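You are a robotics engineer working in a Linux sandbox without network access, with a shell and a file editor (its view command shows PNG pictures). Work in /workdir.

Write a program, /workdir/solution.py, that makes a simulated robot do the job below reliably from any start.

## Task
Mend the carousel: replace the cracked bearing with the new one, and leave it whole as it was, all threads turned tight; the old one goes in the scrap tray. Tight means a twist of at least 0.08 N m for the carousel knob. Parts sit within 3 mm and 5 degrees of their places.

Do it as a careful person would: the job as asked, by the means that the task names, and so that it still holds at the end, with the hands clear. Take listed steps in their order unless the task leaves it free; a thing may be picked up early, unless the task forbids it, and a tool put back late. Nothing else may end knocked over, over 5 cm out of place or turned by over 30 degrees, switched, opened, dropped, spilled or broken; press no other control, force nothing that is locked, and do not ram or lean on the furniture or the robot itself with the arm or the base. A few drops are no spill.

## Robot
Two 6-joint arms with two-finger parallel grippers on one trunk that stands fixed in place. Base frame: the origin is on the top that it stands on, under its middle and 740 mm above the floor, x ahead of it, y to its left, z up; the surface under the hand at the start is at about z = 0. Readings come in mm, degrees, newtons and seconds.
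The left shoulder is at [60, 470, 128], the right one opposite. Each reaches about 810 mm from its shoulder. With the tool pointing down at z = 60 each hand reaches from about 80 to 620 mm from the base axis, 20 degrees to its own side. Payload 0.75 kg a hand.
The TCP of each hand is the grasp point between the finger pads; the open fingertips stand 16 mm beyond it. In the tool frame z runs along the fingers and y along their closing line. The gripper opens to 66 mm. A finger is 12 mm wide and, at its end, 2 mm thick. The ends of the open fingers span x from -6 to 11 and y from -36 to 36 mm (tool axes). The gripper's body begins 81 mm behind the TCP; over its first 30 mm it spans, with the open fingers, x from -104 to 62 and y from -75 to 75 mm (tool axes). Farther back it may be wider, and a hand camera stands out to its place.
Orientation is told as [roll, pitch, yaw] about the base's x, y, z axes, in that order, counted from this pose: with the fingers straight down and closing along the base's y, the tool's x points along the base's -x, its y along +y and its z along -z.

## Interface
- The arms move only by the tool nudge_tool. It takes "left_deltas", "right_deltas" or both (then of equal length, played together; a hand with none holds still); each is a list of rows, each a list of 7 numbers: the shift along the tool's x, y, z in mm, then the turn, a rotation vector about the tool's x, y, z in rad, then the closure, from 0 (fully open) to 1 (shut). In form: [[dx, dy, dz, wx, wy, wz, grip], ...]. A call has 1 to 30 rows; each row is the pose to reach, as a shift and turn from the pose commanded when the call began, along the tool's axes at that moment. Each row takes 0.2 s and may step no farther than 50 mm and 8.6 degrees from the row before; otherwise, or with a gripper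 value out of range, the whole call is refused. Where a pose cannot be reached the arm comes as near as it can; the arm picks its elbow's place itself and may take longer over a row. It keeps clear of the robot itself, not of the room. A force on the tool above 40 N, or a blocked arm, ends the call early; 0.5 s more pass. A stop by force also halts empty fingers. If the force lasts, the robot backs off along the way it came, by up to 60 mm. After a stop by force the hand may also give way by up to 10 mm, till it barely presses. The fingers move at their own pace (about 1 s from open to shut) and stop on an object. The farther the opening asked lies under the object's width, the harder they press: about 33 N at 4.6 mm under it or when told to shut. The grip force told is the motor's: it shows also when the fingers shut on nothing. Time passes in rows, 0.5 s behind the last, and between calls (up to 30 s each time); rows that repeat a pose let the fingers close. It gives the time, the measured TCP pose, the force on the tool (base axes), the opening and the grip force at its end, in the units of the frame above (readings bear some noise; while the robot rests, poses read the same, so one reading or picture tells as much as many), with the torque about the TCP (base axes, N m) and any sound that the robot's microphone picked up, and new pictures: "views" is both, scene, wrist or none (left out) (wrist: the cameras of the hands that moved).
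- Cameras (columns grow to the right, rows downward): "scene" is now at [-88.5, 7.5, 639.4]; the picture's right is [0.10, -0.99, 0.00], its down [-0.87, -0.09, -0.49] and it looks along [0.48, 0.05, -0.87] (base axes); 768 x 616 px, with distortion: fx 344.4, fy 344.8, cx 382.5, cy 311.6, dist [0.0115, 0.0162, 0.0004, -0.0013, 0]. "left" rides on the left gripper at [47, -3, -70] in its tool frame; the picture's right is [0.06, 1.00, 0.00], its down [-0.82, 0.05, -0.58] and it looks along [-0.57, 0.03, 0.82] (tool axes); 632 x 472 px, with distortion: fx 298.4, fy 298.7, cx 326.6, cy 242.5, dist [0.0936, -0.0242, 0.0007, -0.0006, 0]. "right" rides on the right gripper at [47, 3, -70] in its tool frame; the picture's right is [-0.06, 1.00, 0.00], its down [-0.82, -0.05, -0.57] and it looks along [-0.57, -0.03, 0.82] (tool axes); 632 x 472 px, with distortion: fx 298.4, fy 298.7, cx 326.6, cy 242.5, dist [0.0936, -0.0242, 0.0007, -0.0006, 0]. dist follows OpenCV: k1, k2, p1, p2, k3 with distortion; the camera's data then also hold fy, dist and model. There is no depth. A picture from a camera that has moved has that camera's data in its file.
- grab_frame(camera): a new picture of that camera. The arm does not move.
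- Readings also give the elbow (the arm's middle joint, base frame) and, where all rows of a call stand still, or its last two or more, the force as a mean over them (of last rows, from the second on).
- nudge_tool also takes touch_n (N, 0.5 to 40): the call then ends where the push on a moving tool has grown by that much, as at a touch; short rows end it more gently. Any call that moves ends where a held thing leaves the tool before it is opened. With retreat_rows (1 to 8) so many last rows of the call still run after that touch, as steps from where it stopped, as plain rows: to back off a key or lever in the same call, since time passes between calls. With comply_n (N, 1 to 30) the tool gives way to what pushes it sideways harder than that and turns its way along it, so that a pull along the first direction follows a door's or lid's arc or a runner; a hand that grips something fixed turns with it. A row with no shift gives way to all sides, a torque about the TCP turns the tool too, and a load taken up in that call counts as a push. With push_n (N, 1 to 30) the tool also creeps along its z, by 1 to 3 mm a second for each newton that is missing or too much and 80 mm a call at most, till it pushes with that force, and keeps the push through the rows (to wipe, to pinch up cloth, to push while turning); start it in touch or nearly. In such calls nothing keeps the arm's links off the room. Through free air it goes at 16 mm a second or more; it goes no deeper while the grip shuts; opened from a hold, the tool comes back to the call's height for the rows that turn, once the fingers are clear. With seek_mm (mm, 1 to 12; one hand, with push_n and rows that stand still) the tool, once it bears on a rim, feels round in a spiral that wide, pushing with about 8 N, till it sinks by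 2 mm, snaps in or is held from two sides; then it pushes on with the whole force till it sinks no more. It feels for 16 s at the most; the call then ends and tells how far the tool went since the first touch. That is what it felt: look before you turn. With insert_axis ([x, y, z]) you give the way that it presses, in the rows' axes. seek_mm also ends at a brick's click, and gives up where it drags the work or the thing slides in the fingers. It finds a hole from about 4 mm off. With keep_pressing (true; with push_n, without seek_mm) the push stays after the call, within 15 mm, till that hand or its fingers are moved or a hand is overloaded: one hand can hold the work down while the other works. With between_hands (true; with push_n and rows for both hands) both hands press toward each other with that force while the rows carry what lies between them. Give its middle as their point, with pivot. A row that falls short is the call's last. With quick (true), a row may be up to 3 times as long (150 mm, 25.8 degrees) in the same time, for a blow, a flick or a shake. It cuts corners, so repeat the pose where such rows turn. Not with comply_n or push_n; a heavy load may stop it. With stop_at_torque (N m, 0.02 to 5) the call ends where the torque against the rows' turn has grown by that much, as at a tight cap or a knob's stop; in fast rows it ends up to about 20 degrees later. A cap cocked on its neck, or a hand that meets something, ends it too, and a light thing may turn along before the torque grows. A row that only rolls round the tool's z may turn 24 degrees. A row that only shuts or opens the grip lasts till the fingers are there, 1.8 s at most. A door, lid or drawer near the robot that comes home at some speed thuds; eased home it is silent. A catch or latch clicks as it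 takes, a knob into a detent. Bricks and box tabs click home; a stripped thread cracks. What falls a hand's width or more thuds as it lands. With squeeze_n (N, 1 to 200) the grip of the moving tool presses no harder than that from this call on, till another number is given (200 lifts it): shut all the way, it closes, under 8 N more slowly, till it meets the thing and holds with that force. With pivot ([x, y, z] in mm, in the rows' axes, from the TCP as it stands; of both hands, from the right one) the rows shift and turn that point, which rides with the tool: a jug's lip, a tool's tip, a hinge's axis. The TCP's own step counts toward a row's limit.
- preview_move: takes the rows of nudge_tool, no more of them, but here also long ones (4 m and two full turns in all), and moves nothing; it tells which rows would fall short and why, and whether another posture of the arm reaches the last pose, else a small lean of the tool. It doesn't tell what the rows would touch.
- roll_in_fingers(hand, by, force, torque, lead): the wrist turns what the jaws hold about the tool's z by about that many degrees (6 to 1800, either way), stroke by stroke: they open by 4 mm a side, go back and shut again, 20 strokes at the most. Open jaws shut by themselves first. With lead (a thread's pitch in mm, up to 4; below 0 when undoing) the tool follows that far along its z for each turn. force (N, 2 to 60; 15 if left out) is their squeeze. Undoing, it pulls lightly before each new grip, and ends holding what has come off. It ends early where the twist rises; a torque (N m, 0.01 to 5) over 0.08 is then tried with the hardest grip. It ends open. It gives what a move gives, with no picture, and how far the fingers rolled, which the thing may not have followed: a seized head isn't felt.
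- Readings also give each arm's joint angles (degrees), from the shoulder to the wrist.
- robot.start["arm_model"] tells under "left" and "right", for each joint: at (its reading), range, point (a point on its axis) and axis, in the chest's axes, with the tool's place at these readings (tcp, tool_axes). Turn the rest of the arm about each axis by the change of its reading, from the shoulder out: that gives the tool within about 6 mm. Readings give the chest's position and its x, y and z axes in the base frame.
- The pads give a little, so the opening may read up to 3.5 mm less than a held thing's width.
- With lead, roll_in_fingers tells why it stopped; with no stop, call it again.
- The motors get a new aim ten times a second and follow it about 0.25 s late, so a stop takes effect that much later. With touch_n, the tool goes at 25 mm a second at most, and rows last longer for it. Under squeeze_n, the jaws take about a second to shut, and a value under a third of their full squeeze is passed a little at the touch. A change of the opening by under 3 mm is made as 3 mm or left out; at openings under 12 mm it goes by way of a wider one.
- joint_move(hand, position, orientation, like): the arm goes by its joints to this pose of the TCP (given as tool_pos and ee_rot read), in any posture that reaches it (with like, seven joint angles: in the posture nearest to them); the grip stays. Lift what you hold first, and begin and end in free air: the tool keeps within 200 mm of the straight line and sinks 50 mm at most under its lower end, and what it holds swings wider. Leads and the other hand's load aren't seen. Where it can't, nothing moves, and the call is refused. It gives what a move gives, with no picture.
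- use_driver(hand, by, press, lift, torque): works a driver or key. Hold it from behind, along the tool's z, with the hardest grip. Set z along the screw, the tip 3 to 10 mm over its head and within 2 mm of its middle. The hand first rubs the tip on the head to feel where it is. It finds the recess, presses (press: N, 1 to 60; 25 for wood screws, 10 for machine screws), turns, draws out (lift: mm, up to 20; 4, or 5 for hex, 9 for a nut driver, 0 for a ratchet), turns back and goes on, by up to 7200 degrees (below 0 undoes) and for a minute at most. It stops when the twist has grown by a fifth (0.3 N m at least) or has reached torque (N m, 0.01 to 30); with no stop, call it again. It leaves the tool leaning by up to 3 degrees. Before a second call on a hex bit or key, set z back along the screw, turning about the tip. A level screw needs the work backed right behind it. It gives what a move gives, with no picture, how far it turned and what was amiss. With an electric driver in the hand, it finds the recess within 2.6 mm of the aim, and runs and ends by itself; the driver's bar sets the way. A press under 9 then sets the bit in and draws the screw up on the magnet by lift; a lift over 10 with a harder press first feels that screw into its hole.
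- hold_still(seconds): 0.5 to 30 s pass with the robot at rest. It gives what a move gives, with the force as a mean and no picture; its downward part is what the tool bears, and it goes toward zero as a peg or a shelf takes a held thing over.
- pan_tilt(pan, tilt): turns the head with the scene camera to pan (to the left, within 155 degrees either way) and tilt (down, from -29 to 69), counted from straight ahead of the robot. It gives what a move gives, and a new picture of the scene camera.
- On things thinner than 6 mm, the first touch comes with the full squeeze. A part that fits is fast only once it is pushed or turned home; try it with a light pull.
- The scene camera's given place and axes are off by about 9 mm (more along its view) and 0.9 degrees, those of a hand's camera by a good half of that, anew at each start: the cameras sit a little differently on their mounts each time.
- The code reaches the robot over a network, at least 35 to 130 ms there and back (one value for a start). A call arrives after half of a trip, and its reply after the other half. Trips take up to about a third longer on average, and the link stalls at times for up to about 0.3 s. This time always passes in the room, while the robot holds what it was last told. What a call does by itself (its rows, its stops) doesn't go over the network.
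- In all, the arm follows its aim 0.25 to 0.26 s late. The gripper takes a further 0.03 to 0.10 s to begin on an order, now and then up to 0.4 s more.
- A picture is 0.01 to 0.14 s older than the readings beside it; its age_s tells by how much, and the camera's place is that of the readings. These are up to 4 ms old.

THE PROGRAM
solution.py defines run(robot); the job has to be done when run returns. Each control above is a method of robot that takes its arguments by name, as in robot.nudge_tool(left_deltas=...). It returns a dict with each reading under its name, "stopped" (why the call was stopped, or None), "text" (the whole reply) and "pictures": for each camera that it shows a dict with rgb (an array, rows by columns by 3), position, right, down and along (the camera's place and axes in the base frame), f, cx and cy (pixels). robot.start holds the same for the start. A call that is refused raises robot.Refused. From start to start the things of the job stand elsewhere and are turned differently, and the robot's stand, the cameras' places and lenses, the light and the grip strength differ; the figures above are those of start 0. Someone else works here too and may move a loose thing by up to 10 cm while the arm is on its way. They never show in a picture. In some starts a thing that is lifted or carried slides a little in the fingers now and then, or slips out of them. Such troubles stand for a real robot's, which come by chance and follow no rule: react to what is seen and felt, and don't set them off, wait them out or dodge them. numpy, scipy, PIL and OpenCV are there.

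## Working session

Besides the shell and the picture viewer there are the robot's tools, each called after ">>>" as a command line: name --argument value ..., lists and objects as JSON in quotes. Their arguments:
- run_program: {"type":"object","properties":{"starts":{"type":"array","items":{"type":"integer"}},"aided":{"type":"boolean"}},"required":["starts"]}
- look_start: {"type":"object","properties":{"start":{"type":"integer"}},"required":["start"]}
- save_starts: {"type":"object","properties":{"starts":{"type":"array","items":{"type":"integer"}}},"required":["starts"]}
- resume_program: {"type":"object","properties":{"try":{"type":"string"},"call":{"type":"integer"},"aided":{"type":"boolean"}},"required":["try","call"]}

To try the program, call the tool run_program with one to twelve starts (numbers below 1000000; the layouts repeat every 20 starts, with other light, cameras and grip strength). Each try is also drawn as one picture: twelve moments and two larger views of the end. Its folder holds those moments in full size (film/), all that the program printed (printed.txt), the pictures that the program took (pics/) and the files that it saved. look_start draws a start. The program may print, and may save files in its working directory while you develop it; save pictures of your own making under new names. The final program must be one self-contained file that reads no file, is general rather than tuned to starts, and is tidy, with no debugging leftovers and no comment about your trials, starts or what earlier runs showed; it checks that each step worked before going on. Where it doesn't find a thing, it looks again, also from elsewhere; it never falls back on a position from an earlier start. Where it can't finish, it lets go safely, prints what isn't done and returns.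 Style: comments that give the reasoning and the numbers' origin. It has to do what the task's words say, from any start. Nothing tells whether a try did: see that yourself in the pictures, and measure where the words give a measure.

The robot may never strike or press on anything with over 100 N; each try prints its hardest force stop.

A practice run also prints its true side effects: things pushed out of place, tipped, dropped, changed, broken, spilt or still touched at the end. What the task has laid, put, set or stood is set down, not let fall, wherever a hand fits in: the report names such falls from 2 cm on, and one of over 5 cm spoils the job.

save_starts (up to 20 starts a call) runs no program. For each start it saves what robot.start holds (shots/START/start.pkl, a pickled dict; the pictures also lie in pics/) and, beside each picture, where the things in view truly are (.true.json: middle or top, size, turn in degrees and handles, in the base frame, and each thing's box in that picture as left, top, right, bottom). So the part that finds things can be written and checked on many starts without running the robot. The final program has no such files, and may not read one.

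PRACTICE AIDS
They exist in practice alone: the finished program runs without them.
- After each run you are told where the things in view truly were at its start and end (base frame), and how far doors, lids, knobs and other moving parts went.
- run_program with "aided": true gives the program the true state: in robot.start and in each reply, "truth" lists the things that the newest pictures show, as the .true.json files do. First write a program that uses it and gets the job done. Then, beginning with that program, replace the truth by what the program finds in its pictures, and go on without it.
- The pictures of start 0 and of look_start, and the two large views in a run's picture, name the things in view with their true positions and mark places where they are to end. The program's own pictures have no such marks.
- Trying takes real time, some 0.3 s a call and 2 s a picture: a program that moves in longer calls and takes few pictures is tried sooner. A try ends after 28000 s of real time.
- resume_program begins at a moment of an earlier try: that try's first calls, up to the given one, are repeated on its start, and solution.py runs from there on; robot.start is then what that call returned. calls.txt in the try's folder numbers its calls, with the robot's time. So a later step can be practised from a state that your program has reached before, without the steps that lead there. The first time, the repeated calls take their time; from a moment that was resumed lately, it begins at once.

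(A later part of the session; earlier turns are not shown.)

```bash
cd /workdir && wc -l final/*.py harness.py && cat build.sh
```

```text
   88 final/a_geometry.py
  151 final/b_shapes.py
  172 final/c_view.py
  322 final/d_arm.py
   52 final/e_table.py
  523 final/f_job.py
  120 harness.py
 1428 total
#!/bin/bash
# build.sh [extra files...] : final modules (+ harness and extras for development)
cd /workdir; if [ $# -gt 0 ]; then cat final/*.py harness.py "$@" > solution.py; else cat final/*.py > solution.py; fi; python -c "import ast;ast.parse(open('solution.py').read())"
```

```bash
cd /workdir && cat final/f_job.py
```

```text
# ---------------------------------------------------------------- the job

SPINDLE_TOP = BASE.height
THREAD_START = 155.3  # the knob's foot when it rests on the stud's first turn
STROKE = 150  # the wrist rolls 170 degrees or more to either side
TRAVEL_HEIGHT = 215.0  # of the TCP: fingertips and load then pass over the whole carousel, which is 175 high
# The lowest corners of fingers, camera and gripper body, in the tool's frame.
HAND = np.array([(x, side * y, z) for side in (-1, 1) for x, y, z in
                 [(9, 36, 16), (16, 48, -16), (23, 60, -48), (64, 21, -58), (77, 21, -77), (62, 75, -81), (-30, 75, -81)]])


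class Job:
    def __init__(self, robot):
        self.head, self.arms = Head(robot), [Arm(robot, "left"), Arm(robot, "right")]
        self.old = Part("cracked bearing", BEARING, (0.31, -0.57, -1.0), seat=32, grip=10.5, width=34.3, tilt=45, squeeze=35)
        self.new = Part("new bearing", BEARING, (-0.17, 0.34, 0.8), seat=32, grip=10.5, width=34.3, tilt=45, squeeze=35)
        self.knob = Part("carousel knob", KNOB, (0.4, -1.3, -0.95), seat=149, grip=11, width=25.7, tilt=0)
        self.above = [Part("ring dish", DISH, (0.49, 0.47, -0.5), seat=48, grip=21, width=24.7, tilt=25),
                      Part("spacer sleeve", SPACER, (-0.07, 0.15, -2.0), seat=78, grip=22, width=16, tilt=25),
                      Part("earring disc", DISC, (-0.17, 0.25, -0.2), seat=112, grip=16, width=25.5, tilt=25),
                      Part("walnut collar", COLLAR, (0.39, -0.23, -1.7), seat=136, grip=9.5, width=27, tilt=25), self.knob]
        self.carousel = Carousel([self.old] + self.above, self.above[0].colour)
        self.tray = Thing("scrap tray", TRAY, (-0.28, 0.53, -1.05))
        self.things = [self.carousel, self.tray, self.old, self.new] + self.above
        self.clearance, self.spots = None, {}
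        self.calibrated = self.pressed = self.tight = False

    def standing(self, but=None):
        return [thing for thing in self.things if thing.pose is not None and thing is not but]

    def in_tray(self, part):
        return part in self.standing() and self.tray in self.standing() and (abs(self.tray.pose.into(part.pose.p)[:2]) < [55, 40]).all()

    # Getting about.

    def resting(self, arm):
        """Beside the table's middle, out of the other arm's way and of the scene camera's sight."""
        return arm.solve(arm.facing(arm.shoulder * [1, 1, 0] + [230, 0, 300], 0))

    def rest(self, *arms):
        for arm in arms:
            if norm(arm.tool.p - arm.forward(self.resting(arm)).p) > 30:
                self.travel(arm, self.resting(arm))

    def arms_for(self, thing):
        """Both arms, the one that is nearer to this thing first."""
        return sorted(self.arms, key=lambda arm: norm(level(thing.pose.p - arm.shoulder)))

    def use(self, arm):
        self.rest(*(other for other in self.arms if other is not arm))
        return arm

    def travel(self, arm, end):
        """Straight up, across above everything, and straight down."""
        if end is None:
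            raise Trouble(f"a place is out of the {arm.hand} arm's reach")
        for joints in (arm.joints, end):
            pose = arm.forward(joints)
            if pose.p[2] < TRAVEL_HEIGHT - 10:
                arm.go(arm.inverse(pose + (TRAVEL_HEIGHT - pose.p[2]) * UP, joints))
        arm.go(end)

    def stance(self, arm, place, held, thing):
        """Joints that hold a part upright at this place, from the side where the hand has room."""
        def room(joints):
            points = np.vstack([arm.forward(joints).out_of(HAND - back * UP) for back in (0, 45)])
            return min([12] + [np.maximum(np.linalg.norm(level(points - other.pose.p), axis=1) - other.shape.radius,
                                          points[:, 2] - other.shape.height).min() for other in self.standing(but=thing)])

        options = [(arm.solve(Pose(place, turn((arm.bearing_of(place) + np.radians(aside)) * UP)), held), abs(aside))
                   for aside in (0, -20, 20, -40, 40, -60, 60)]
        options = [(room(joints) - 0.03 * aside, joints) for joints, aside in options if joints is not None]
        if not options:
            raise Trouble(f"the {thing.name} is out of the {arm.hand} arm's reach")
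        return max(options, key=lambda option: option[0])[1]

    def over_spindle(self, arm, held):
        self.travel(arm, arm.solve(self.carousel.pose.raised(SPINDLE_TOP + 15), held, spin=True))

    # Looking.

    def sight(self, arm, thing, spread):
        """Finds a thing that stands near its last place anew, with the hand's camera."""
        guess = Pose(thing.pose.p, turn_onto(thing.pose.axis, UP) @ thing.pose.R)
        fit = Fit(arm.look(), thing.stack(), guess, spread)
        if fit.quality < 0.5:
            thing.pose = None
            raise Trouble(f"the {thing.name} is not where it was")
        thing.pose = fit.pose
        return fit

    def overview(self, arm, thing):
        """Looks at a thing from above everything, before the hand goes down to it."""
        place, out = level(thing.pose.p) + TRAVEL_HEIGHT * UP, heading(arm.bearing_of(thing.pose.p))
        options = (arm.solve(arm.facing(place - back * out, tilt)) for back, tilt in ((70, 10), (100, 20), (130, 28), (30, 0)))
        self.travel(arm, next((joints for joints in options if joints is not None), None))
        return self.sight(arm, thing, spread_of([8, 8, 1.5], [0.5, 0.5, 6]))

    def height_of(self, part, view):
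        """The height of this part's foot on the spindle, if the picture shows it there."""
        axis, parts = self.carousel.pose, self.carousel.parts
        others = [(BASE, axis)] + [(other.shape, axis.raised(height)) for other, height in parts.items() if other is not part]
        fit = Fit(view, part.stack(), axis.raised(parts.get(part, part.seat)), spread_of([0.7, 0.7, 3], 0.5), others)
        return axis.into(fit.pose.p)[2] if fit.quality > 0.5 else None

    def holds(self, arm):
        return arm.load is not None and abs(arm.opening - arm.load[0].width) < 3

    def check_hold(self, arm, insist=True):
        """The held part's pose in the tool as the hand's camera shows it now: it may have slid in the fingers."""
        (part, held), view = arm.load, arm.look()
        if not self.holds(arm):
            raise Trouble(f"the {part.name} is not between the fingers")
        fit = Fit(view, part.stack(), arm.tool @ held, spread_of([0.7, 0.5, 0.7], [0.5, 1, 0.5], arm.tool.R))
        slid = best_fit(view, part.stack(), arm.tool @ held, spread_of([4, 0.5, 4], [1, 5, 1], arm.tool.R))
        if slid.quality > fit.quality + 0.1:
            fit = slid
        if fit.quality > 0.4:
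            arm.load = part, arm.tool.inverse() @ fit.pose
        elif insist:
            raise Trouble(f"the {part.name} does not sit in the fingers as it should")
        return arm.load[1]

    def views(self):
        """Pictures of the table for as long as more are wanted: the head's, then each hand's from high above."""
        self.rest(*self.arms)
        for pan, tilt in ((0, 62), (30, 55), (-30, 55)):
            yield self.head.look(pan, tilt)
        for arm in self.arms:
            for swing in np.radians([30, 65, 100]) * -np.sign(arm.shoulder[1]):
                self.travel(self.use(arm), arm.solve(arm.facing(level(arm.shoulder) + 280 * heading(swing) + 320 * UP, 0)))
                yield arm.look()

    def locate(self, thing):
        for view in self.views():
            fit = Survey(view).find(thing, [other for other in self.standing() if other is not self.tray or thing is not self.old])
            if fit is not None:
                thing.pose = fit.pose
                return fit
        raise Trouble(f"the {thing.name} is nowhere to be seen")

    def calibrate(self):
        for arm in self.arms:
            if not arm.find_fingertips():
                print(f"the {arm.hand} camera does not show the fingertips well")
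        self.locate(self.carousel)
        self.rest(*self.arms)
        calibration, view = Calibration(self.arms + [self.head], self.carousel.pose), self.head.look()
        self.carousel.pose = calibration.add(self.head, view, Fit(view, self.carousel.stack(), self.carousel.pose, spread_of(20, 2)))
        main, other = self.arms_for(self.carousel)
        for arm in (other, main):
            spread, good = spread_of(15, 3), 0
            looks = [(110, 270, 20, 0), (90, 195, 45, 0), (100, 230, 30, 35), (100, 230, 30, -35)]
            for back, z, tilt, roll in looks + [(0, 240, 0, -100), (0, 240, 0, 100)] * (arm is main):
                place = self.carousel.pose.p + z * UP - back * heading(arm.bearing_of(self.carousel.pose.p))
                arm.go(arm.solve(arm.facing(place, tilt, roll), roll=roll))
                view = arm.look()
                fit = best_fit(view, self.carousel.stack(), self.carousel.pose, spread)
                if fit.quality > 0.55:
                    self.carousel.pose, spread, good = calibration.add(arm, view, fit), spread_of(6, 1.5), good + 1
            if good < 3:
                raise Trouble(f"the {arm.hand} camera does not show the carousel")
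            self.rest(arm)
        self.calibrated = True

    def take_stock(self):
        """Finds what is lost, and chooses where to lay the parts aside."""
        for thing in self.things:
            if thing.pose is None and thing not in self.carousel.parts and not self.back_on_spindle(thing):
                self.locate(thing)
        self.rest(*self.arms)
        self.clearance, self.spots = Survey(self.head.look()).clearance(), {}
        for part in sorted(self.above, key=lambda part: -part.shape.radius):
            if part in self.carousel.parts and self.old in self.carousel.parts:
                self.spots[part] = self.free_spot(self.arms_for(self.carousel)[0], part)

    def back_on_spindle(self, part):
        """A part that slips out over the spindle comes to rest on it."""
        seats = [other.seat for other in [self.new] + self.above]
        if not isinstance(part, Part) or seats.index(part.seat) != len(self.carousel.parts):
            return False
        height = self.height_of(part, self.overview(self.use(self.arms_for(self.carousel)[0]), self.carousel).view)
        if height is not None:
            self.carousel.parts[part] = height if part is self.knob else part.seat
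        return height is not None

    def free_spot(self, arm, part):
        """A place for a part that leaves room for it and the hand, there and on the way from the carousel."""
        spots, centre, shoulder = GRID[::2, ::2].reshape(-1, 3), level(self.carousel.pose.p), level(arm.shoulder)
        reach, bearing = np.linalg.norm(spots - shoulder, axis=1), np.arctan2(*(spots - shoulder).T[1::-1])
        beyond = np.linalg.norm(spots + 50 * unit(spots - shoulder), axis=1)  # the hand overhangs toward the post
        margins = [np.full(len(spots), 25.0), reach - 210, 500 - reach, spots[:, 0] + 30, beyond - 140]
        for t in np.linspace(1, 0.3, 8):
            r, a = t * reach + (1 - t) * norm(centre - shoulder), t * bearing + (1 - t) * arm.bearing_of(centre)
            passed = shoulder + r[:, None] * np.c_[np.cos(a), np.sin(a), 0 * a]
            room = map_coordinates(self.clearance, (passed - GRID[0, 0])[:, :2].T / CELL, order=1)
            away = np.linalg.norm(passed - centre, axis=1) > 180  # nearer, the carousel itself is what the map shows
            margins.append(room - 70 if t == 1 else np.where(away, room - 45, 25))
        for back in (0, 65, 130):  # the hand's body lies toward the shoulder
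            margins.append(np.linalg.norm(spots - back * unit(spots - shoulder) - centre, axis=1) - 150)
        for thing, place in [(thing, thing.pose.p) for thing in self.standing()] + list(self.spots.items()):
            margins.append(np.linalg.norm(level(spots - place), axis=1) - thing.shape.radius - max(part.shape.radius, 25) - 25)
        return spots[np.argmax(np.min(margins, 0) - 0.02 * np.linalg.norm(spots - centre, axis=1))]

    # Taking and putting.

    def reach_round(self, arm, part):
        """Brings the open fingers round a part, on the table or on the spindle. Returns the part's pose."""
        whole, seat = (self.carousel, self.carousel.parts[part]) if part in self.carousel.parts else (part, 0)
        arm.open_to(FULL_OPENING)
        self.overview(arm, whole)
        stance = self.stance(arm, whole.pose.raised(seat).p, part.held, whole)
        spread = spread_of([4, 4, 1.5], 0.5)
        for back, move in ((45, lambda joints: self.travel(arm, joints)), (15, arm.go)):
            move(arm.inverse(whole.pose.raised(seat), stance, part.held + back * UP, spin=True))
            spread = self.sight(arm, whole, spread).spread + spread_of(1, 0.4)
        arm.settle(arm.inverse(whole.pose.raised(seat), stance, part.held, spin=True), part.held, within=0.8)
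        return whole.pose.raised(seat)

    def grip(self, arm, part, pose, squeeze=None):
        """Shuts the fingers, which bring the part into their middle plane. Returns its pose in the tool."""
        arm.open_to(0, squeeze_n=squeeze or part.squeeze)
        if abs(arm.opening - part.width) > 2.5:
            raise Trouble(f"the fingers did not shut on the {part.name}")
        seen = arm.tool.inverse() @ pose
        return Pose(seen.p * [1, 0, 1], turn_onto(part.held.axis, unit(seen.axis * [1, 0, 1])) @ part.held.R)

    def let_go(self, arm, opening=FULL_OPENING):
        arm.relax()
        arm.load = None
        arm.open_to(opening)
        arm.go(arm.inverse(arm.tool.raised(-45), arm.joints))

    def lift(self, arm, pose, height):
        arm.go(arm.inverse(pose.raised(height), arm.aim, arm.load[1], spin=True), step=12, free=False)

    def pick_up(self, arm, part):
        held = self.grip(arm, part, self.reach_round(arm, part))
        arm.load, part.pose = (part, held), None
        self.lift(arm, arm.tool @ held, 20)
        self.check_hold(arm)

    def pull_off(self, arm, part):
        pose = self.reach_round(arm, part)
        held = self.unscrew(arm) if part is self.knob else self.grip(arm, part, pose)
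        if part is self.old:
            self.break_loose(arm)
        arm.load = part, held
        del self.carousel.parts[part]
        self.lift(arm, self.carousel.pose, SPINDLE_TOP + 15)
        self.check_hold(arm)

    def touch_down(self, arm, ground, held, complaint):
        arm.settle(arm.inverse(ground.raised(8), arm.aim, held, spin=True), held, within=2)
        if arm.lower(ground, held, np.arange(4, -14, -2)) is None:
            raise Trouble(complaint)

    def hold_down(self, arm):
        """Presses the base onto the table with the open fingertips, near its middle, where it cannot tip.
        Leaning this far back, the hand leaves room for the other one."""
        tips = Pose([9.2, 0, 15.6], TOOL_DOWN @ turn(np.radians(50) * Y))
        self.overview(arm, self.carousel)
        top = self.carousel.pose.raised(25) + -35 * heading(arm.bearing_of(self.carousel.pose.p))
        self.travel(arm, arm.solve(top.raised(15), tips, spin=True))
        self.touch_down(arm, top, tips, "the fingers did not meet the base")
        arm.exert(arm.joints, -25 * UP)

    def break_loose(self, arm):
        """Pulls harder and harder until the held part gives, then no more."""
        joints, z = arm.joints, arm.tool.p[2]
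        for force in range(4, 35, 2):
            arm.exert(joints, force * UP)
            if arm.tool.p[2] - z > 5:
                return arm.relax()
        raise Trouble("the cracked bearing does not come loose")

    def set_down(self, arm, place):
        part, held = arm.load
        stance = self.stance(arm, place, part.held, part)
        self.travel(arm, arm.inverse(Pose(place).raised(25), stance, held, spin=True))
        held = self.check_hold(arm, insist=False)
        self.touch_down(arm, Pose(place), held, f"the {part.name} did not meet the table")
        part.pose = Pose(level((arm.tool @ held).p))
        self.spots.pop(part, None)
        self.let_go(arm)
        self.sight(arm, part, spread_of([4, 4, 1.5], 0.5))

    def lay_aside(self, part):
        arm = self.use(self.arms_for(self.carousel)[0])
        self.pull_off(arm, part)
        self.set_down(arm, self.spots[part] if part in self.spots else self.free_spot(arm, part))

    def scrap(self, arm):
        """Lays the old bearing in the tray, with the fingers nearer upright so that the hand clears the rim."""
        self.overview(arm, self.tray)
        upright = Pose(arm.load[1].p, TOOL_DOWN @ turn(np.radians(25) * Y))
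        floor = Pose(level(self.tray.pose.p) + (4 + 6) * UP)  # the floor's height, and the dip of the leaning bearing's edge
        self.travel(arm, arm.solve(floor.raised(45), upright, spin=True))
        self.check_hold(arm, insist=False)
        self.touch_down(arm, floor, upright, "the cracked bearing did not meet the tray's floor")
        self.old.pose = floor.raised(-6)
        self.let_go(arm, self.old.width + 9)
        arm.open_to(FULL_OPENING)
        self.sight(arm, self.old, spread_of([6, 6, 1.5], 0.5))

    # The spindle.

    def sway_in(self, arm):
        """A part that has caught on a chamfer slides in when it is pushed sideways, with less than the 4 N that
        would move the base. Returns whether it sank."""
        aim, z, out = arm.aim, arm.tool.p[2], heading(arm.bearing_of(arm.tool.p))
        side = np.cross(UP, out)
        for push in (1.2 * side, -1.2 * side, 2.2 * side, -2.2 * side, -2.5 * out, 2.5 * out):
            arm.exert(aim, push - 1.5 * UP)
            if arm.tool.p[2] < z - 1.8:
                break
        arm.go(aim, step=8, free=False)
        return arm.tool.p[2] < z - 1.5

    def slide_down(self, arm, seat, margin):
        """Lowers the held part over the spindle until it rests no more than margin above this height: in short
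        steps over the stud and the shoulder under it (at 148 mm), and again near the seat."""
        axis, held = self.carousel.pose, self.check_hold(arm)
        arm.settle(arm.inverse(axis.raised(SPINDLE_TOP + 4), arm.aim, held, spin=True), held, within=0.8)
        heights = np.r_[np.arange(SPINDLE_TOP, 140, -2.5), np.arange(138, seat, -7)]
        heights = iter(np.r_[heights[heights > seat + 3], seat + np.arange(2, -13, -2)])
        while (foot := arm.lower(axis, held, heights)) is not None:
            if foot < seat + margin:
                return
            if not self.sway_in(arm):
                break
        raise Trouble(f"the {arm.load[0].name} does not go onto the spindle")

    def press_home(self, arm):
        """The bearing is a tight fit."""
        arm.exert(arm.joints, -26 * UP)
        self.pressed = True

    def put_on(self, part):
        goal = self.carousel.pose.raised(SPINDLE_TOP + 15)
        arm = self.use(max(self.arms_for(part), key=lambda arm: arm.solve(goal, part.held, spin=True) is not None))
        # The spindle is looked at first, from where the hand will be: a held dish or disc would hide it.
        self.overview(arm, self.carousel)
        self.over_spindle(arm, part.held)
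        self.sight(arm, self.carousel, spread_of([1.5, 1.5, 1], 0.4))
        self.pick_up(arm, part)
        self.over_spindle(arm, arm.load[1])
        if part is self.knob:
            return self.start_thread(arm)
        self.slide_down(arm, part.seat, 4 if part is self.new else 2)
        if part is self.new:
            self.press_home(arm)
        self.carousel.parts[part] = part.seat
        self.let_go(arm)
        height = self.height_of(part, self.sight(arm, self.carousel, spread_of([3, 3, 1.5], 0.5)).view)
        if height is None:
            del self.carousel.parts[part]
            raise Trouble(f"the {part.name} is not on its seat")

    # The knob's thread.

    def comes_off(self, arm):
        """Pulls lightly on the held knob, with less than the carousel weighs. A knob that stays is not left pulled."""
        joints, z = arm.joints, arm.tool.p[2]
        for force, rise in ((3, 1.5), (6, 4)):
            arm.exert(joints, force * UP)
            if arm.tool.p[2] - z < rise:
                arm.relax()
                return False
        arm.relax()
        return True

    def regrip(self, arm, roll, squeeze):
        """Takes the knob anew at this roll, centred by the camera: off centre, a stroke would walk the base about."""
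        arm.open_to(50)
        arm.roll_to(roll)
        height = self.height_of(self.knob, self.sight(arm, self.carousel, spread_of([3, 3, 1.5], 0.5)).view)
        if height is None:
            del self.carousel.parts[self.knob]
            raise Trouble("the knob is not on the spindle")
        self.carousel.parts[self.knob] = height
        pose = self.carousel.pose.raised(height)
        arm.settle(arm.inverse(pose, arm.aim, self.knob.held, spin=True), self.knob.held, within=0.7)
        held = self.grip(arm, self.knob, pose, squeeze)
        arm.relax()
        return held

    def unscrew(self, arm):
        """Returns the knob's pose in the tool once it is off its thread. That takes some seven turns."""
        for _ in range(14):
            held = self.regrip(arm, STROKE, 30)
            arm.roll_to(-STROKE)
            if self.comes_off(arm):
                return held
        raise Trouble("the knob does not come off")

    def start_thread(self, arm):
        """Turns the held knob onto the stud, and keeps hold of it until it stays on against a pull."""
        for _ in range(4):
            arm.roll_to(-STROKE)
            self.slide_down(arm, THREAD_START, 1.3)
            if arm.roll_to(STROKE, pace=11, stop_at_torque=0.1):  # binding so soon, it is cocked
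                arm.roll_to(-STROKE)
            arm.relax()
            if not self.comes_off(arm):
                self.carousel.parts[self.knob] = THREAD_START - 1
                return self.let_go(arm)
            self.lift(arm, self.carousel.pose, SPINDLE_TOP + 15)
        raise Trouble("the knob's thread does not catch")

    def tighten(self, arm):
        """Turns the knob down, and then on in small steps until the twist stays well over the 0.08 N m asked.
        The fingers would slip at about 0.22 N m, which spares the thread."""
        self.reach_round(arm, self.knob)
        friction, squeeze = [], 22
        for _ in range(14):
            self.regrip(arm, -STROKE, squeeze)
            if not arm.roll_to(STROKE, pace=11, stop_at_torque=0.1):
                friction.append(arm.twist)
                continue
            if self.carousel.parts[self.knob] > self.knob.seat + 2.5:  # a stroke takes it down by 0.8 mm
                self.lay_aside(self.knob)
                raise Trouble("the knob was cocked on its thread")
            twists = [0, 0]
            for _ in range(11):
                arm.roll_to(arm.roll + 1.5)
                twists.append(arm.twist - np.median(friction or 0.06))
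                if min(twists[-3:]) > 0.125:
                    self.tight = True
                    return self.let_go(arm)
            squeeze += 4
        raise Trouble("the knob does not get tight")

    # The whole.

    def clear_hands(self):
        """Brings both hands to rest, empty, from wherever a step has left them."""
        for arm in sorted(self.arms, key=self.holds):
            if arm.aim is not None:
                if self.holds(arm):
                    self.put_back(arm)
                elif arm.tool.p[2] < TRAVEL_HEIGHT - 10:
                    self.let_go(arm, arm.opening + 12)
                self.rest(arm)
            arm.load = None
            arm.anchor(self.resting(arm))
            arm.open_to(FULL_OPENING)

    def put_back(self, arm):
        part, held = arm.load
        foot = self.carousel.pose.into((arm.tool @ held).p)
        arm.relax()
        if norm(foot[:2]) < 10 and foot[2] < SPINDLE_TOP + 10:
            self.lift(arm, self.carousel.pose, SPINDLE_TOP + 15)
        self.set_down(arm, self.free_spot(arm, part))

    def mend(self):
        """Goes on from whatever is done already."""
        parts = self.carousel.parts
        while self.old in parts and len(parts) > 1:
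            self.lay_aside(list(parts)[-1])
        if not self.in_tray(self.old):
            arm, other = self.arms_for(self.tray)
            if self.old in parts:
                self.hold_down(self.use(other))
                self.pull_off(arm, self.old)
                self.let_go(other)
                self.rest(other)
            else:
                self.pick_up(self.use(arm), self.old)
            self.scrap(arm)
        main = self.arms_for(self.carousel)[0]
        if self.new in parts and not self.pressed:
            self.grip(main, self.new, self.reach_round(self.use(main), self.new))
            self.press_home(main)
            self.let_go(main)
        for part in ([self.new] + self.above)[len(parts):]:
            self.put_on(part)
        if not self.tight:
            self.tighten(self.use(main))

    def inspect(self):
        """A last look at the knob, which is down only if everything under it is, and into the tray."""
        height = self.height_of(self.knob, self.overview(self.use(self.arms_for(self.carousel)[0]), self.carousel).view)
        if height is None or height > self.knob.seat + 2:
            self.tight = False
            raise Trouble("the knob is not down")
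        arm = self.use(self.arms_for(self.tray)[0])
        self.overview(arm, self.tray)
        self.sight(arm, self.old, spread_of([6, 6, 1.5], 0.5))
        if not self.in_tray(self.old):
            raise Trouble("the cracked bearing is not in the tray")
        self.rest(arm)

    def undone(self):
        steps = ["the cracked bearing is not in the scrap tray"] * (not self.in_tray(self.old))
        steps += [f"the {part.name} is not on the carousel" for part in [self.new] + self.above if part not in self.carousel.parts]
        return steps + ["the knob is not turned tight on the mended carousel"] * (not self.tight)


def run(robot):
    job = Job(robot)
    for _ in range(12):
        try:
            job.clear_hands()
            if not job.calibrated:
                job.calibrate()
            job.take_stock()
            job.mend()
            job.inspect()
            print("The carousel is mended, and the cracked bearing is in the scrap tray.")
            return
        except (Trouble, robot.Refused) as trouble:
            print(f"Trouble: {trouble}.")
    for _ in range(3):
        try:
            job.clear_hands()
            break
        except (Trouble, robot.Refused) as trouble:
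            print(f"Trouble: {trouble}.")
    print("Not done: " + "; ".join(job.undone() or ["the last check of the work"]) + ".")
```

```bash
cd /workdir && cat final/a_geometry.py final/d_arm.py
```

```text
import cv2
import numpy as np
from scipy.ndimage import map_coordinates
from scipy.optimize import least_squares
from scipy.spatial.transform import Rotation

# ---------------------------------------------------------------- geometry

X, Y, UP = np.eye(3)
TOOL_DOWN = np.diag([-1.0, 1.0, -1.0])  # the tool's axes at roll = pitch = yaw = 0


def norm(v):
    return float(np.linalg.norm(v))


def unit(v):
    return v / np.maximum(np.linalg.norm(v, axis=-1, keepdims=True), 1e-12)


def turn(rotvec):
    return cv2.Rodrigues(np.asarray(rotvec, float))[0]


def turn_onto(a, b):
    """The smallest turn that takes direction a to direction b."""
    w = np.cross(a, b)
    return turn(unit(w) * np.arctan2(norm(w), a @ b))


def angle_between(a, b):
    return float(np.degrees(np.arctan2(norm(np.cross(a, b)), a @ b)))


def level(v):
    return v * [1, 1, 0]


def heading(azimuth):
    return np.array([np.cos(azimuth), np.sin(azimuth), 0.0])


def nearest_rotation(M):
    u, _, vt = np.linalg.svd(np.asarray(M, float))
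    return u @ vt


class Pose:
    """A place p and axes R (as columns). A part's pose is its foot, with its axis as the third."""

    def __init__(self, p, R=np.eye(3)):
        self.p, self.R = np.array(p, float), np.array(R, float)
        self.axis = self.R[:, 2]

    def __matmul__(self, other):
        return Pose(self.out_of(other.p), self.R @ other.R)

    def __add__(self, shift):
        return Pose(self.p + shift, self.R)

    def out_of(self, points):
        return self.p + points @ self.R.T

    def into(self, points):
        return (points - self.p) @ self.R

    def inverse(self):
        return Pose(-self.p @ self.R, self.R.T)

    def raised(self, height):
        return self + height * self.axis

    def moved(self, change):
        return Pose(self.p + change[:3], turn(change[3:]) @ self.R)

    def way_to(self, other):
        """The shift and the turn that lead to the other pose."""
        return np.r_[other.p - self.p, Rotation.from_matrix(other.R @ self.R.T).as_rotvec()]

    def way_to_axis(self, other):
        """The same for a round part, whose turn about its own axis does not matter."""
        return self.way_to(Pose(other.p, turn_onto(self.axis, other.axis) @ self.R))


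def spread_of(shift, tilt, axes=np.eye(3)):
    """The covariance of a pose that is off by shift (mm) along and tilt (degrees) about these axes."""
    both = np.kron(np.eye(2), axes)
    return both @ np.diag(np.r_[np.ones(3) * shift, np.ones(3) * np.radians(tilt)] ** 2) @ both.T


# ---------------------------------------------------------------- an arm

class Trouble(Exception):
    """A step did not work."""


TCP = Pose([0, 0, 0])
JOINTS = [0, 1, 3, 4, 5, 6]  # the readings list seven joints; the third is not fitted to these arms
FULL_OPENING = 66.0
FINGERTIP = np.array([3.9, 0, 15.6])
STIFFNESS = 1000 * np.array([43, 230, 240, 10, 100, 10])  # N mm per radian, from the joints' lag under a load
# The corners of a body that encloses one finger, from its inner face.
FINGER = np.array([(9.2, 0, 15.6), (-1.4, 0, 15.6), (23, 27, -48), (23, 27, -65), (-16, 0, -65), (-16, 27, -65)])


class Arm:
    """Moves an arm in true coordinates.

    The true joints differ from the read ones by offsets, which are learnt from the hand's camera. The read
    joints trail the command by their sag and, in the way that they last moved, by their friction (play);
    both are learnt from the readings and added to the command.
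    """

    def __init__(self, robot, hand):
        self.robot, self.hand = robot, hand
        model = robot.start["arm_model"][hand]
        chest = Pose(robot.start["chest position"], nearest_rotation(robot.start["chest axes"]).T)
        self.at, self.range = np.radians(model["at"])[JOINTS], np.radians(model["range"])[JOINTS]
        self.pivots = chest.out_of(np.array(model["point"])[JOINTS])
        self.axes = unit(np.array(model["axis"])[JOINTS]) @ chest.R.T
        self.home = chest @ Pose(model["tcp"], nearest_rotation(model["tool_axes"]).T)
        self.shoulder, self.roll_sense = self.pivots[1], np.sign(self.axes[5] @ self.home.axis)
        self.offsets = np.zeros(6)
        self.lag = np.radians([[0, -0.8, -0.65, 0, -0.2, 0], [0.3, 0.5, 0.45, 0.2, 0.15, 0.3]]).T  # sag, play
        self.lag_spread = np.array([np.diag(np.radians([sag, 0.1]) ** 2) for sag in (0.05, 0.3, 0.3, 0.05, 0.3, 0.05)])
        self.way, self.closure, self.load = np.zeros(6), 0.0, None
        self.aim, self.sent = None, None  # the true joints last aimed at, and the command that was sent for them
        self.take(robot.start)
        self.told_mount = self.forward(self.read).inverse() @ View(robot.start["pictures"][hand]).camera
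        self.mount = self.first_mount = self.told_mount

    # Kinematics.

    def chain(self, joints):
        """The tool's pose at these joints, and each joint's axis and pivot."""
        frame, axes, pivots = TCP, [], []
        for axis, pivot, angle in zip(self.axes, self.pivots, joints - self.at):
            axes.append(frame.R @ axis)
            pivots.append(frame.out_of(pivot))
            R = turn(axis * angle)
            frame = frame @ Pose(pivot - R @ pivot, R)
        return frame @ self.home, np.array(axes), np.array(pivots)

    def forward(self, joints):
        return self.chain(joints)[0]

    def inverse(self, target, near, held=TCP, spin=False):
        """The joints that bring a frame held in the tool to the target; with spin, turned any way about its axis.

        The two rolling joints of the wrist stay as near as they can to where they are asked, which settles
        the spin and keeps them calm where they line up.
        """
        joints, stay = near.copy(), np.diag([0, 0, 0, 4, 0, 4])
        for _ in range(40):
            tool, axes, pivots = self.chain(joints)
            pose = tool @ held
            miss = pose.way_to_axis(target) if spin else pose.way_to(target)
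            turning = axes - spin * np.outer(axes @ pose.axis, pose.axis)
            J = np.vstack([np.cross(axes, pose.p - pivots).T, 200 * turning.T, stay])  # a radian counts as 200 mm
            step = np.linalg.solve(J.T @ J + np.eye(6), J.T @ np.r_[miss[:3], 200 * miss[3:], stay @ (near - joints)])
            joints += step / max(1, abs(step).max() / 0.3)
            if abs(step).max() < 1e-5:
                break
        return joints

    def bearing_of(self, point):
        return np.arctan2(*(point - self.shoulder)[1::-1])

    def facing(self, point, tilt, roll=0.0):
        """A tool pose in the arm's own plane: fingers down, then raised outward by tilt, the camera underneath."""
        return Pose(point, turn(self.bearing_of(point) * UP) @ turn(-np.radians(tilt) * Y) @ TOOL_DOWN
                    @ turn(np.radians(roll) * UP))

    def solve(self, target, held=TCP, spin=False, roll=0.0):
        """True joints for a pose, the elbow up; None if it is out of reach."""
        swing = self.at[0] + self.axes[0, 2] * (self.bearing_of(target.p) - self.bearing_of(self.pivots[4]))
        near = np.r_[swing, np.radians([0, 70, 0, 70, roll * self.roll_sense])]
        joints = self.inverse(target, near, held, spin)
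        miss = (self.forward(joints) @ held).way_to_axis(target)
        inside = abs(joints - self.offsets - self.range.mean(1)) < np.diff(self.range).ravel() / 2 - np.radians(3)
        return joints if norm(miss[:3]) < 0.3 and norm(miss[3:]) < 0.005 and inside.all() else None

    # Readings.

    @property
    def joints(self):
        return self.read + self.offsets

    @property
    def tool(self):
        return self.forward(self.joints)

    @property
    def roll(self):
        return np.degrees(self.aim[5]) * self.roll_sense

    def take(self, reply):
        """Keeps a reply's readings. The tool's pose is told more finely than the joints, so it refines them."""
        told = Pose(reply[self.hand + "_tool_pos"],
                    Rotation.from_euler("xyz", reply[self.hand + "_ee_rot"], degrees=True).as_matrix() @ TOOL_DOWN)
        self.read = self.inverse(told, np.radians(reply[self.hand + "_joint angles"])[JOINTS])
        self.opening = reply[self.hand + "_gripper_width"]
        self.twist = -told.axis @ reply[self.hand + "_ft_torque"]
        return reply

    # Motion.

    def anchor(self, joints):
        """Goes to these joints by an absolute command, so that the command is known from then on."""
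        sent, like = joints - self.offsets + self.lag[:, 0], np.zeros(7)
        command, like[JOINTS] = self.forward(sent), np.degrees(sent)
        angles = Rotation.from_matrix(command.R @ TOOL_DOWN).as_euler("xyz", degrees=True)
        self.take(self.robot.joint_move(hand=self.hand, position=command.p.tolist(), orientation=angles.tolist(),
                                        like=like.tolist()))
        self.aim, self.sent = joints.copy(), sent

    def send(self, rows, **options):
        """Plays rows. A call that ends early leaves the command where the hand is."""
        rows = [[*map(float, row), self.closure] for row in rows]
        reply = self.take(self.robot.nudge_tool(**{self.hand + "_deltas": rows}, **options))
        if reply["stopped"] or "out of reach" in reply["text"]:
            self.aim, self.sent, self.way = self.joints, self.read.copy(), np.zeros(6)
            if "stop_at_torque" not in options:
                raise Trouble(f"the {self.hand} arm was stopped: {reply['stopped'] or 'out of reach'}")
        return reply

    def play(self, commands):
        """Commands these joints, one after the other, with rows between where a step is too long for one."""
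        rows = [self.sent]
        for command in commands:
            step = self.forward(rows[-1]).way_to(self.forward(command))
            count = int(max(norm(step[:3]) / 42, np.degrees(norm(step[3:])) / 7.5)) + 1
            rows += list(np.linspace(rows[-1], command, count + 1)[1:])
        for first in range(1, len(rows), 30):
            start = self.forward(self.sent).inverse()
            self.send([TCP.way_to(start @ self.forward(row)) for row in rows[first:first + 30]])
            self.sent = rows[first:first + 30][-1]

    def go(self, end, step=35.0, free=True):
        """Moves to these true joints: straight in height and reach, on an arc about the shoulder."""
        if end is None:
            raise Trouble(f"a pose is out of the {self.hand} arm's reach")
        start, rest = self.joints if free else self.aim, np.array([0, 1, 1, 1, 1, 1])
        whole = self.forward(start).way_to(self.forward(end))
        turning = np.degrees(max(norm(whole[3:]), abs(end - start)[[0, 3, 5]].max()))
        count = int(np.ceil(1.6 * max(norm(whole[:3]) / step, turning / 6, 0.1)))
        a, b = self.forward(start * rest).p, self.forward(end * rest).p
        path = [start]
        for t in np.sin(np.arange(1, count + 1) / count * np.pi / 2) ** 2:  # easing in and out
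            joints = start + t * (end - start)
            path.append(joints - joints * rest + self.inverse(Pose(a + t * (b - a), self.forward(joints * rest).R), joints * rest))
        self.follow(path, free)

    def follow(self, path, free):
        """Commands a path of true joints with sag and play added; in free air, learns from where it ends."""
        aims, mark = [], path[0]
        for joints in path[1:]:
            moving = abs(joints - mark) > np.radians(0.05)
            self.way = np.where(moving, np.sign(joints - mark), self.way)
            mark = np.where(moving, joints, mark)
            aims.append(joints - self.offsets + self.lag[:, 0] + self.lag[:, 1] * self.way)
        self.aim = path[-1].copy()
        self.play(aims + aims[-1:])
        travel = np.ptp(path, axis=0)
        self.lag_spread[[1, 2, 4], 0, 0] += (0.015 * travel[1:3].sum()) ** 2  # the sag changes with the posture
        self.lag_spread[:, 0, 0] += np.radians(0.02) ** 2
        telling = free & (travel > np.radians(0.7))
        telling[[3, 5]] &= abs(self.read[4]) > np.radians(25)  # lined up, the rolling joints stand in for each other
        for j in np.flatnonzero(telling):
            h, spread = np.array([1, self.way[j]]), self.lag_spread[j]
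            gain = spread @ h / (h @ spread @ h + np.radians(0.12) ** 2)  # a joint lands within 0.12 degrees
            self.lag[j] += gain * np.clip(aims[-1][j] - self.read[j] - h @ self.lag[j], -0.015, 0.015)
            spread -= np.outer(gain, h @ spread)

    def settle(self, end, held=TCP, within=0.6):
        """Goes to these joints precisely. The joints stick in small steps, so each further try takes a run-up."""
        self.go(end)
        for attempt in range(6):
            miss = (self.tool @ held).way_to_axis(self.forward(end) @ held)
            if norm(miss[:3] * [1, 1, 0.4]) < within * (1 + 0.15 * attempt) and norm(miss[3:]) < np.radians(0.8):
                break
            back = self.inverse(self.forward(end) + 9 * UP, end) - end
            back[0] = np.radians(0.9) * (-self.way[0] or 1)
            self.follow([self.joints] + [end + back * t for t in (1, 1, 0.65, 0.35, 0.15, 0.05, 0)], True)

    def lower(self, ground, held, heights):
        """Lowers a held thing through these heights over a pose until something holds it up. Returns the height
        at which it was held up, or None.

        The force reading is too rough for that; but a hand that is held up falls behind its aim, and
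        3.5 mm (some 4 N) within three steps is more than sticking joints explain.
        """
        behind = [(self.tool.p - self.forward(self.aim).p)[2]]
        for height in heights:
            self.go(self.inverse(ground.raised(height), self.aim, held, spin=True), step=8, free=False)
            behind.append(ground.into((self.tool @ held).p)[2] - height)
            if behind[-1] > min(behind[-4:]) + 3.5:
                return height + behind[-1]
        return None

    def exert(self, joints, force):
        """Pushes with this force while held at these joints. A command straight into the work would also
        push sideways, about as hard; so each joint is wound up by just its share of the force."""
        tool, axes, pivots = self.chain(joints)
        self.go(joints + np.cross(axes, tool.out_of(FINGERTIP) - pivots) @ force / STIFFNESS, step=10, free=False)

    def relax(self):
        """Commands the place where the hand is, so that it neither presses nor creeps."""
        end = self.read + self.lag[:, 0]
        count = int(norm(self.forward(self.sent).p - self.forward(end).p) / 15) + 1
        self.aim, self.way = self.joints, np.zeros(6)
        self.play(np.linspace(self.sent, end, count + 1)[1:])

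    def roll_to(self, roll, pace=22, **options):
        """Turns the last joint alone, by pace degrees a row. Returns whether the call was stopped before its end."""
        degrees = roll - self.roll
        count = int(abs(degrees) / pace) + 1
        for rows in np.array_split(np.arange(count), (count + 29) // 30):
            angles = np.radians(degrees) / count * np.arange(1, len(rows) + 1)
            if self.send([[0, 0, 0, 0, 0, angle] for angle in angles], **options)["stopped"]:
                return True
            change = np.r_[np.zeros(5), angles[-1] * self.roll_sense]
            self.aim, self.sent = self.aim + change, self.sent + change
        return False

    def open_to(self, opening, **options):
        self.closure = float(np.clip(1 - opening / FULL_OPENING, 0, 1))
        self.send([np.zeros(6)], **options)

    # The hand's camera.

    def look(self):
        view = View(self.send([np.zeros(6)], views="wrist")["pictures"][self.hand])
        view.camera = self.tool @ self.mount
        for side in (-1, 1):
            view.block(self.tool.out_of((FINGER + Y * self.opening / 2) * [1, side, 1]), 3)
        return view

    def find_fingertips(self):
        """The camera sits some mm off its told place: the fingertips in its picture tell where."""
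        view = View(self.robot.grab_frame(camera=self.hand)["pictures"][self.hand])
        view.camera = self.told_mount
        fit = Fit(view, [(fingertips(FULL_OPENING), 0)], TCP, spread_of(5, 0.5))
        self.first_mount = self.mount = fit.pose.inverse() @ self.told_mount
        return fit.quality > 0.85

    # What Calibration needs: how far the joints and the camera's shift and turn are likely to be off.
    likely_errors = np.r_[np.radians([0.6, 0.5, 0.6, 2.5, 2, 3]), 0.3, 0.3, 0.3, np.radians([0.5, 0.5, 0.5])]

    def mount_with(self, errors):
        return Pose(FINGERTIP).moved(errors[6:]) @ Pose(-FINGERTIP) @ self.first_mount

    def camera_with(self, errors, read):
        return self.forward(read + errors[:6]) @ self.mount_with(errors)

    def adopt(self, errors):
        self.offsets, self.mount = errors[:6], self.mount_with(errors)


class Head:
    """The scene camera."""

    likely_errors = np.r_[6, 6, 8, np.radians([0.6, 0.6, 0.6])]

    def __init__(self, robot):
        self.robot, self.errors, self.read = robot, np.zeros(6), None

    def look(self, pan=0, tilt=62):
        view = View(self.robot.pan_tilt(pan=pan, tilt=tilt)["pictures"]["scene"])
        self.read = view.camera
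        view.camera = self.camera_with(self.errors, self.read)
        return view

    def camera_with(self, errors, read):
        return read @ TCP.moved(errors)

    def adopt(self, errors):
        self.errors = errors


class Calibration:
    """The carousel stands upright on the table and shows much outline: sightings of it, while it is still
    untouched, tell the errors of both arms and of the head, and bring all three into one frame."""

    def __init__(self, eyes, guess):
        self.eyes, self.guess, self.sightings = eyes, level(guess.p), []

    def add(self, eye, view, fit):
        """Returns the carousel's pose as all sightings so far give it."""
        both = np.kron(np.eye(2), view.camera.R)
        spread = np.linalg.inv(fit.weight + np.linalg.inv(spread_of(50, 20))) + spread_of(0.4, 0.15)
        root = np.linalg.cholesky(np.linalg.inv(both.T @ spread @ both)).T
        self.sightings.append((self.eyes.index(eye), eye.read, view.camera.inverse() @ fit.pose, root))
        scales = [e.likely_errors for e in self.eyes] + [np.array([50, 50])]

        def unpack(x):
            *errors, shift = np.split(x * np.concatenate(scales), np.cumsum([len(s) for s in scales[:-1]]))
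            return errors, Pose(self.guess + np.r_[shift, 0])

        def misses(x):
            errors, carousel = unpack(x)
            return np.concatenate([x] + [
                root @ seen.way_to_axis(self.eyes[i].camera_with(errors[i], read).inverse() @ carousel)
                for i, read, seen, root in self.sightings])

        self.result = least_squares(misses, np.zeros(sum(map(len, scales))))
        errors, carousel = unpack(self.result.x)
        for e, found in zip(self.eyes, errors):
            e.adopt(found)
        return carousel
```

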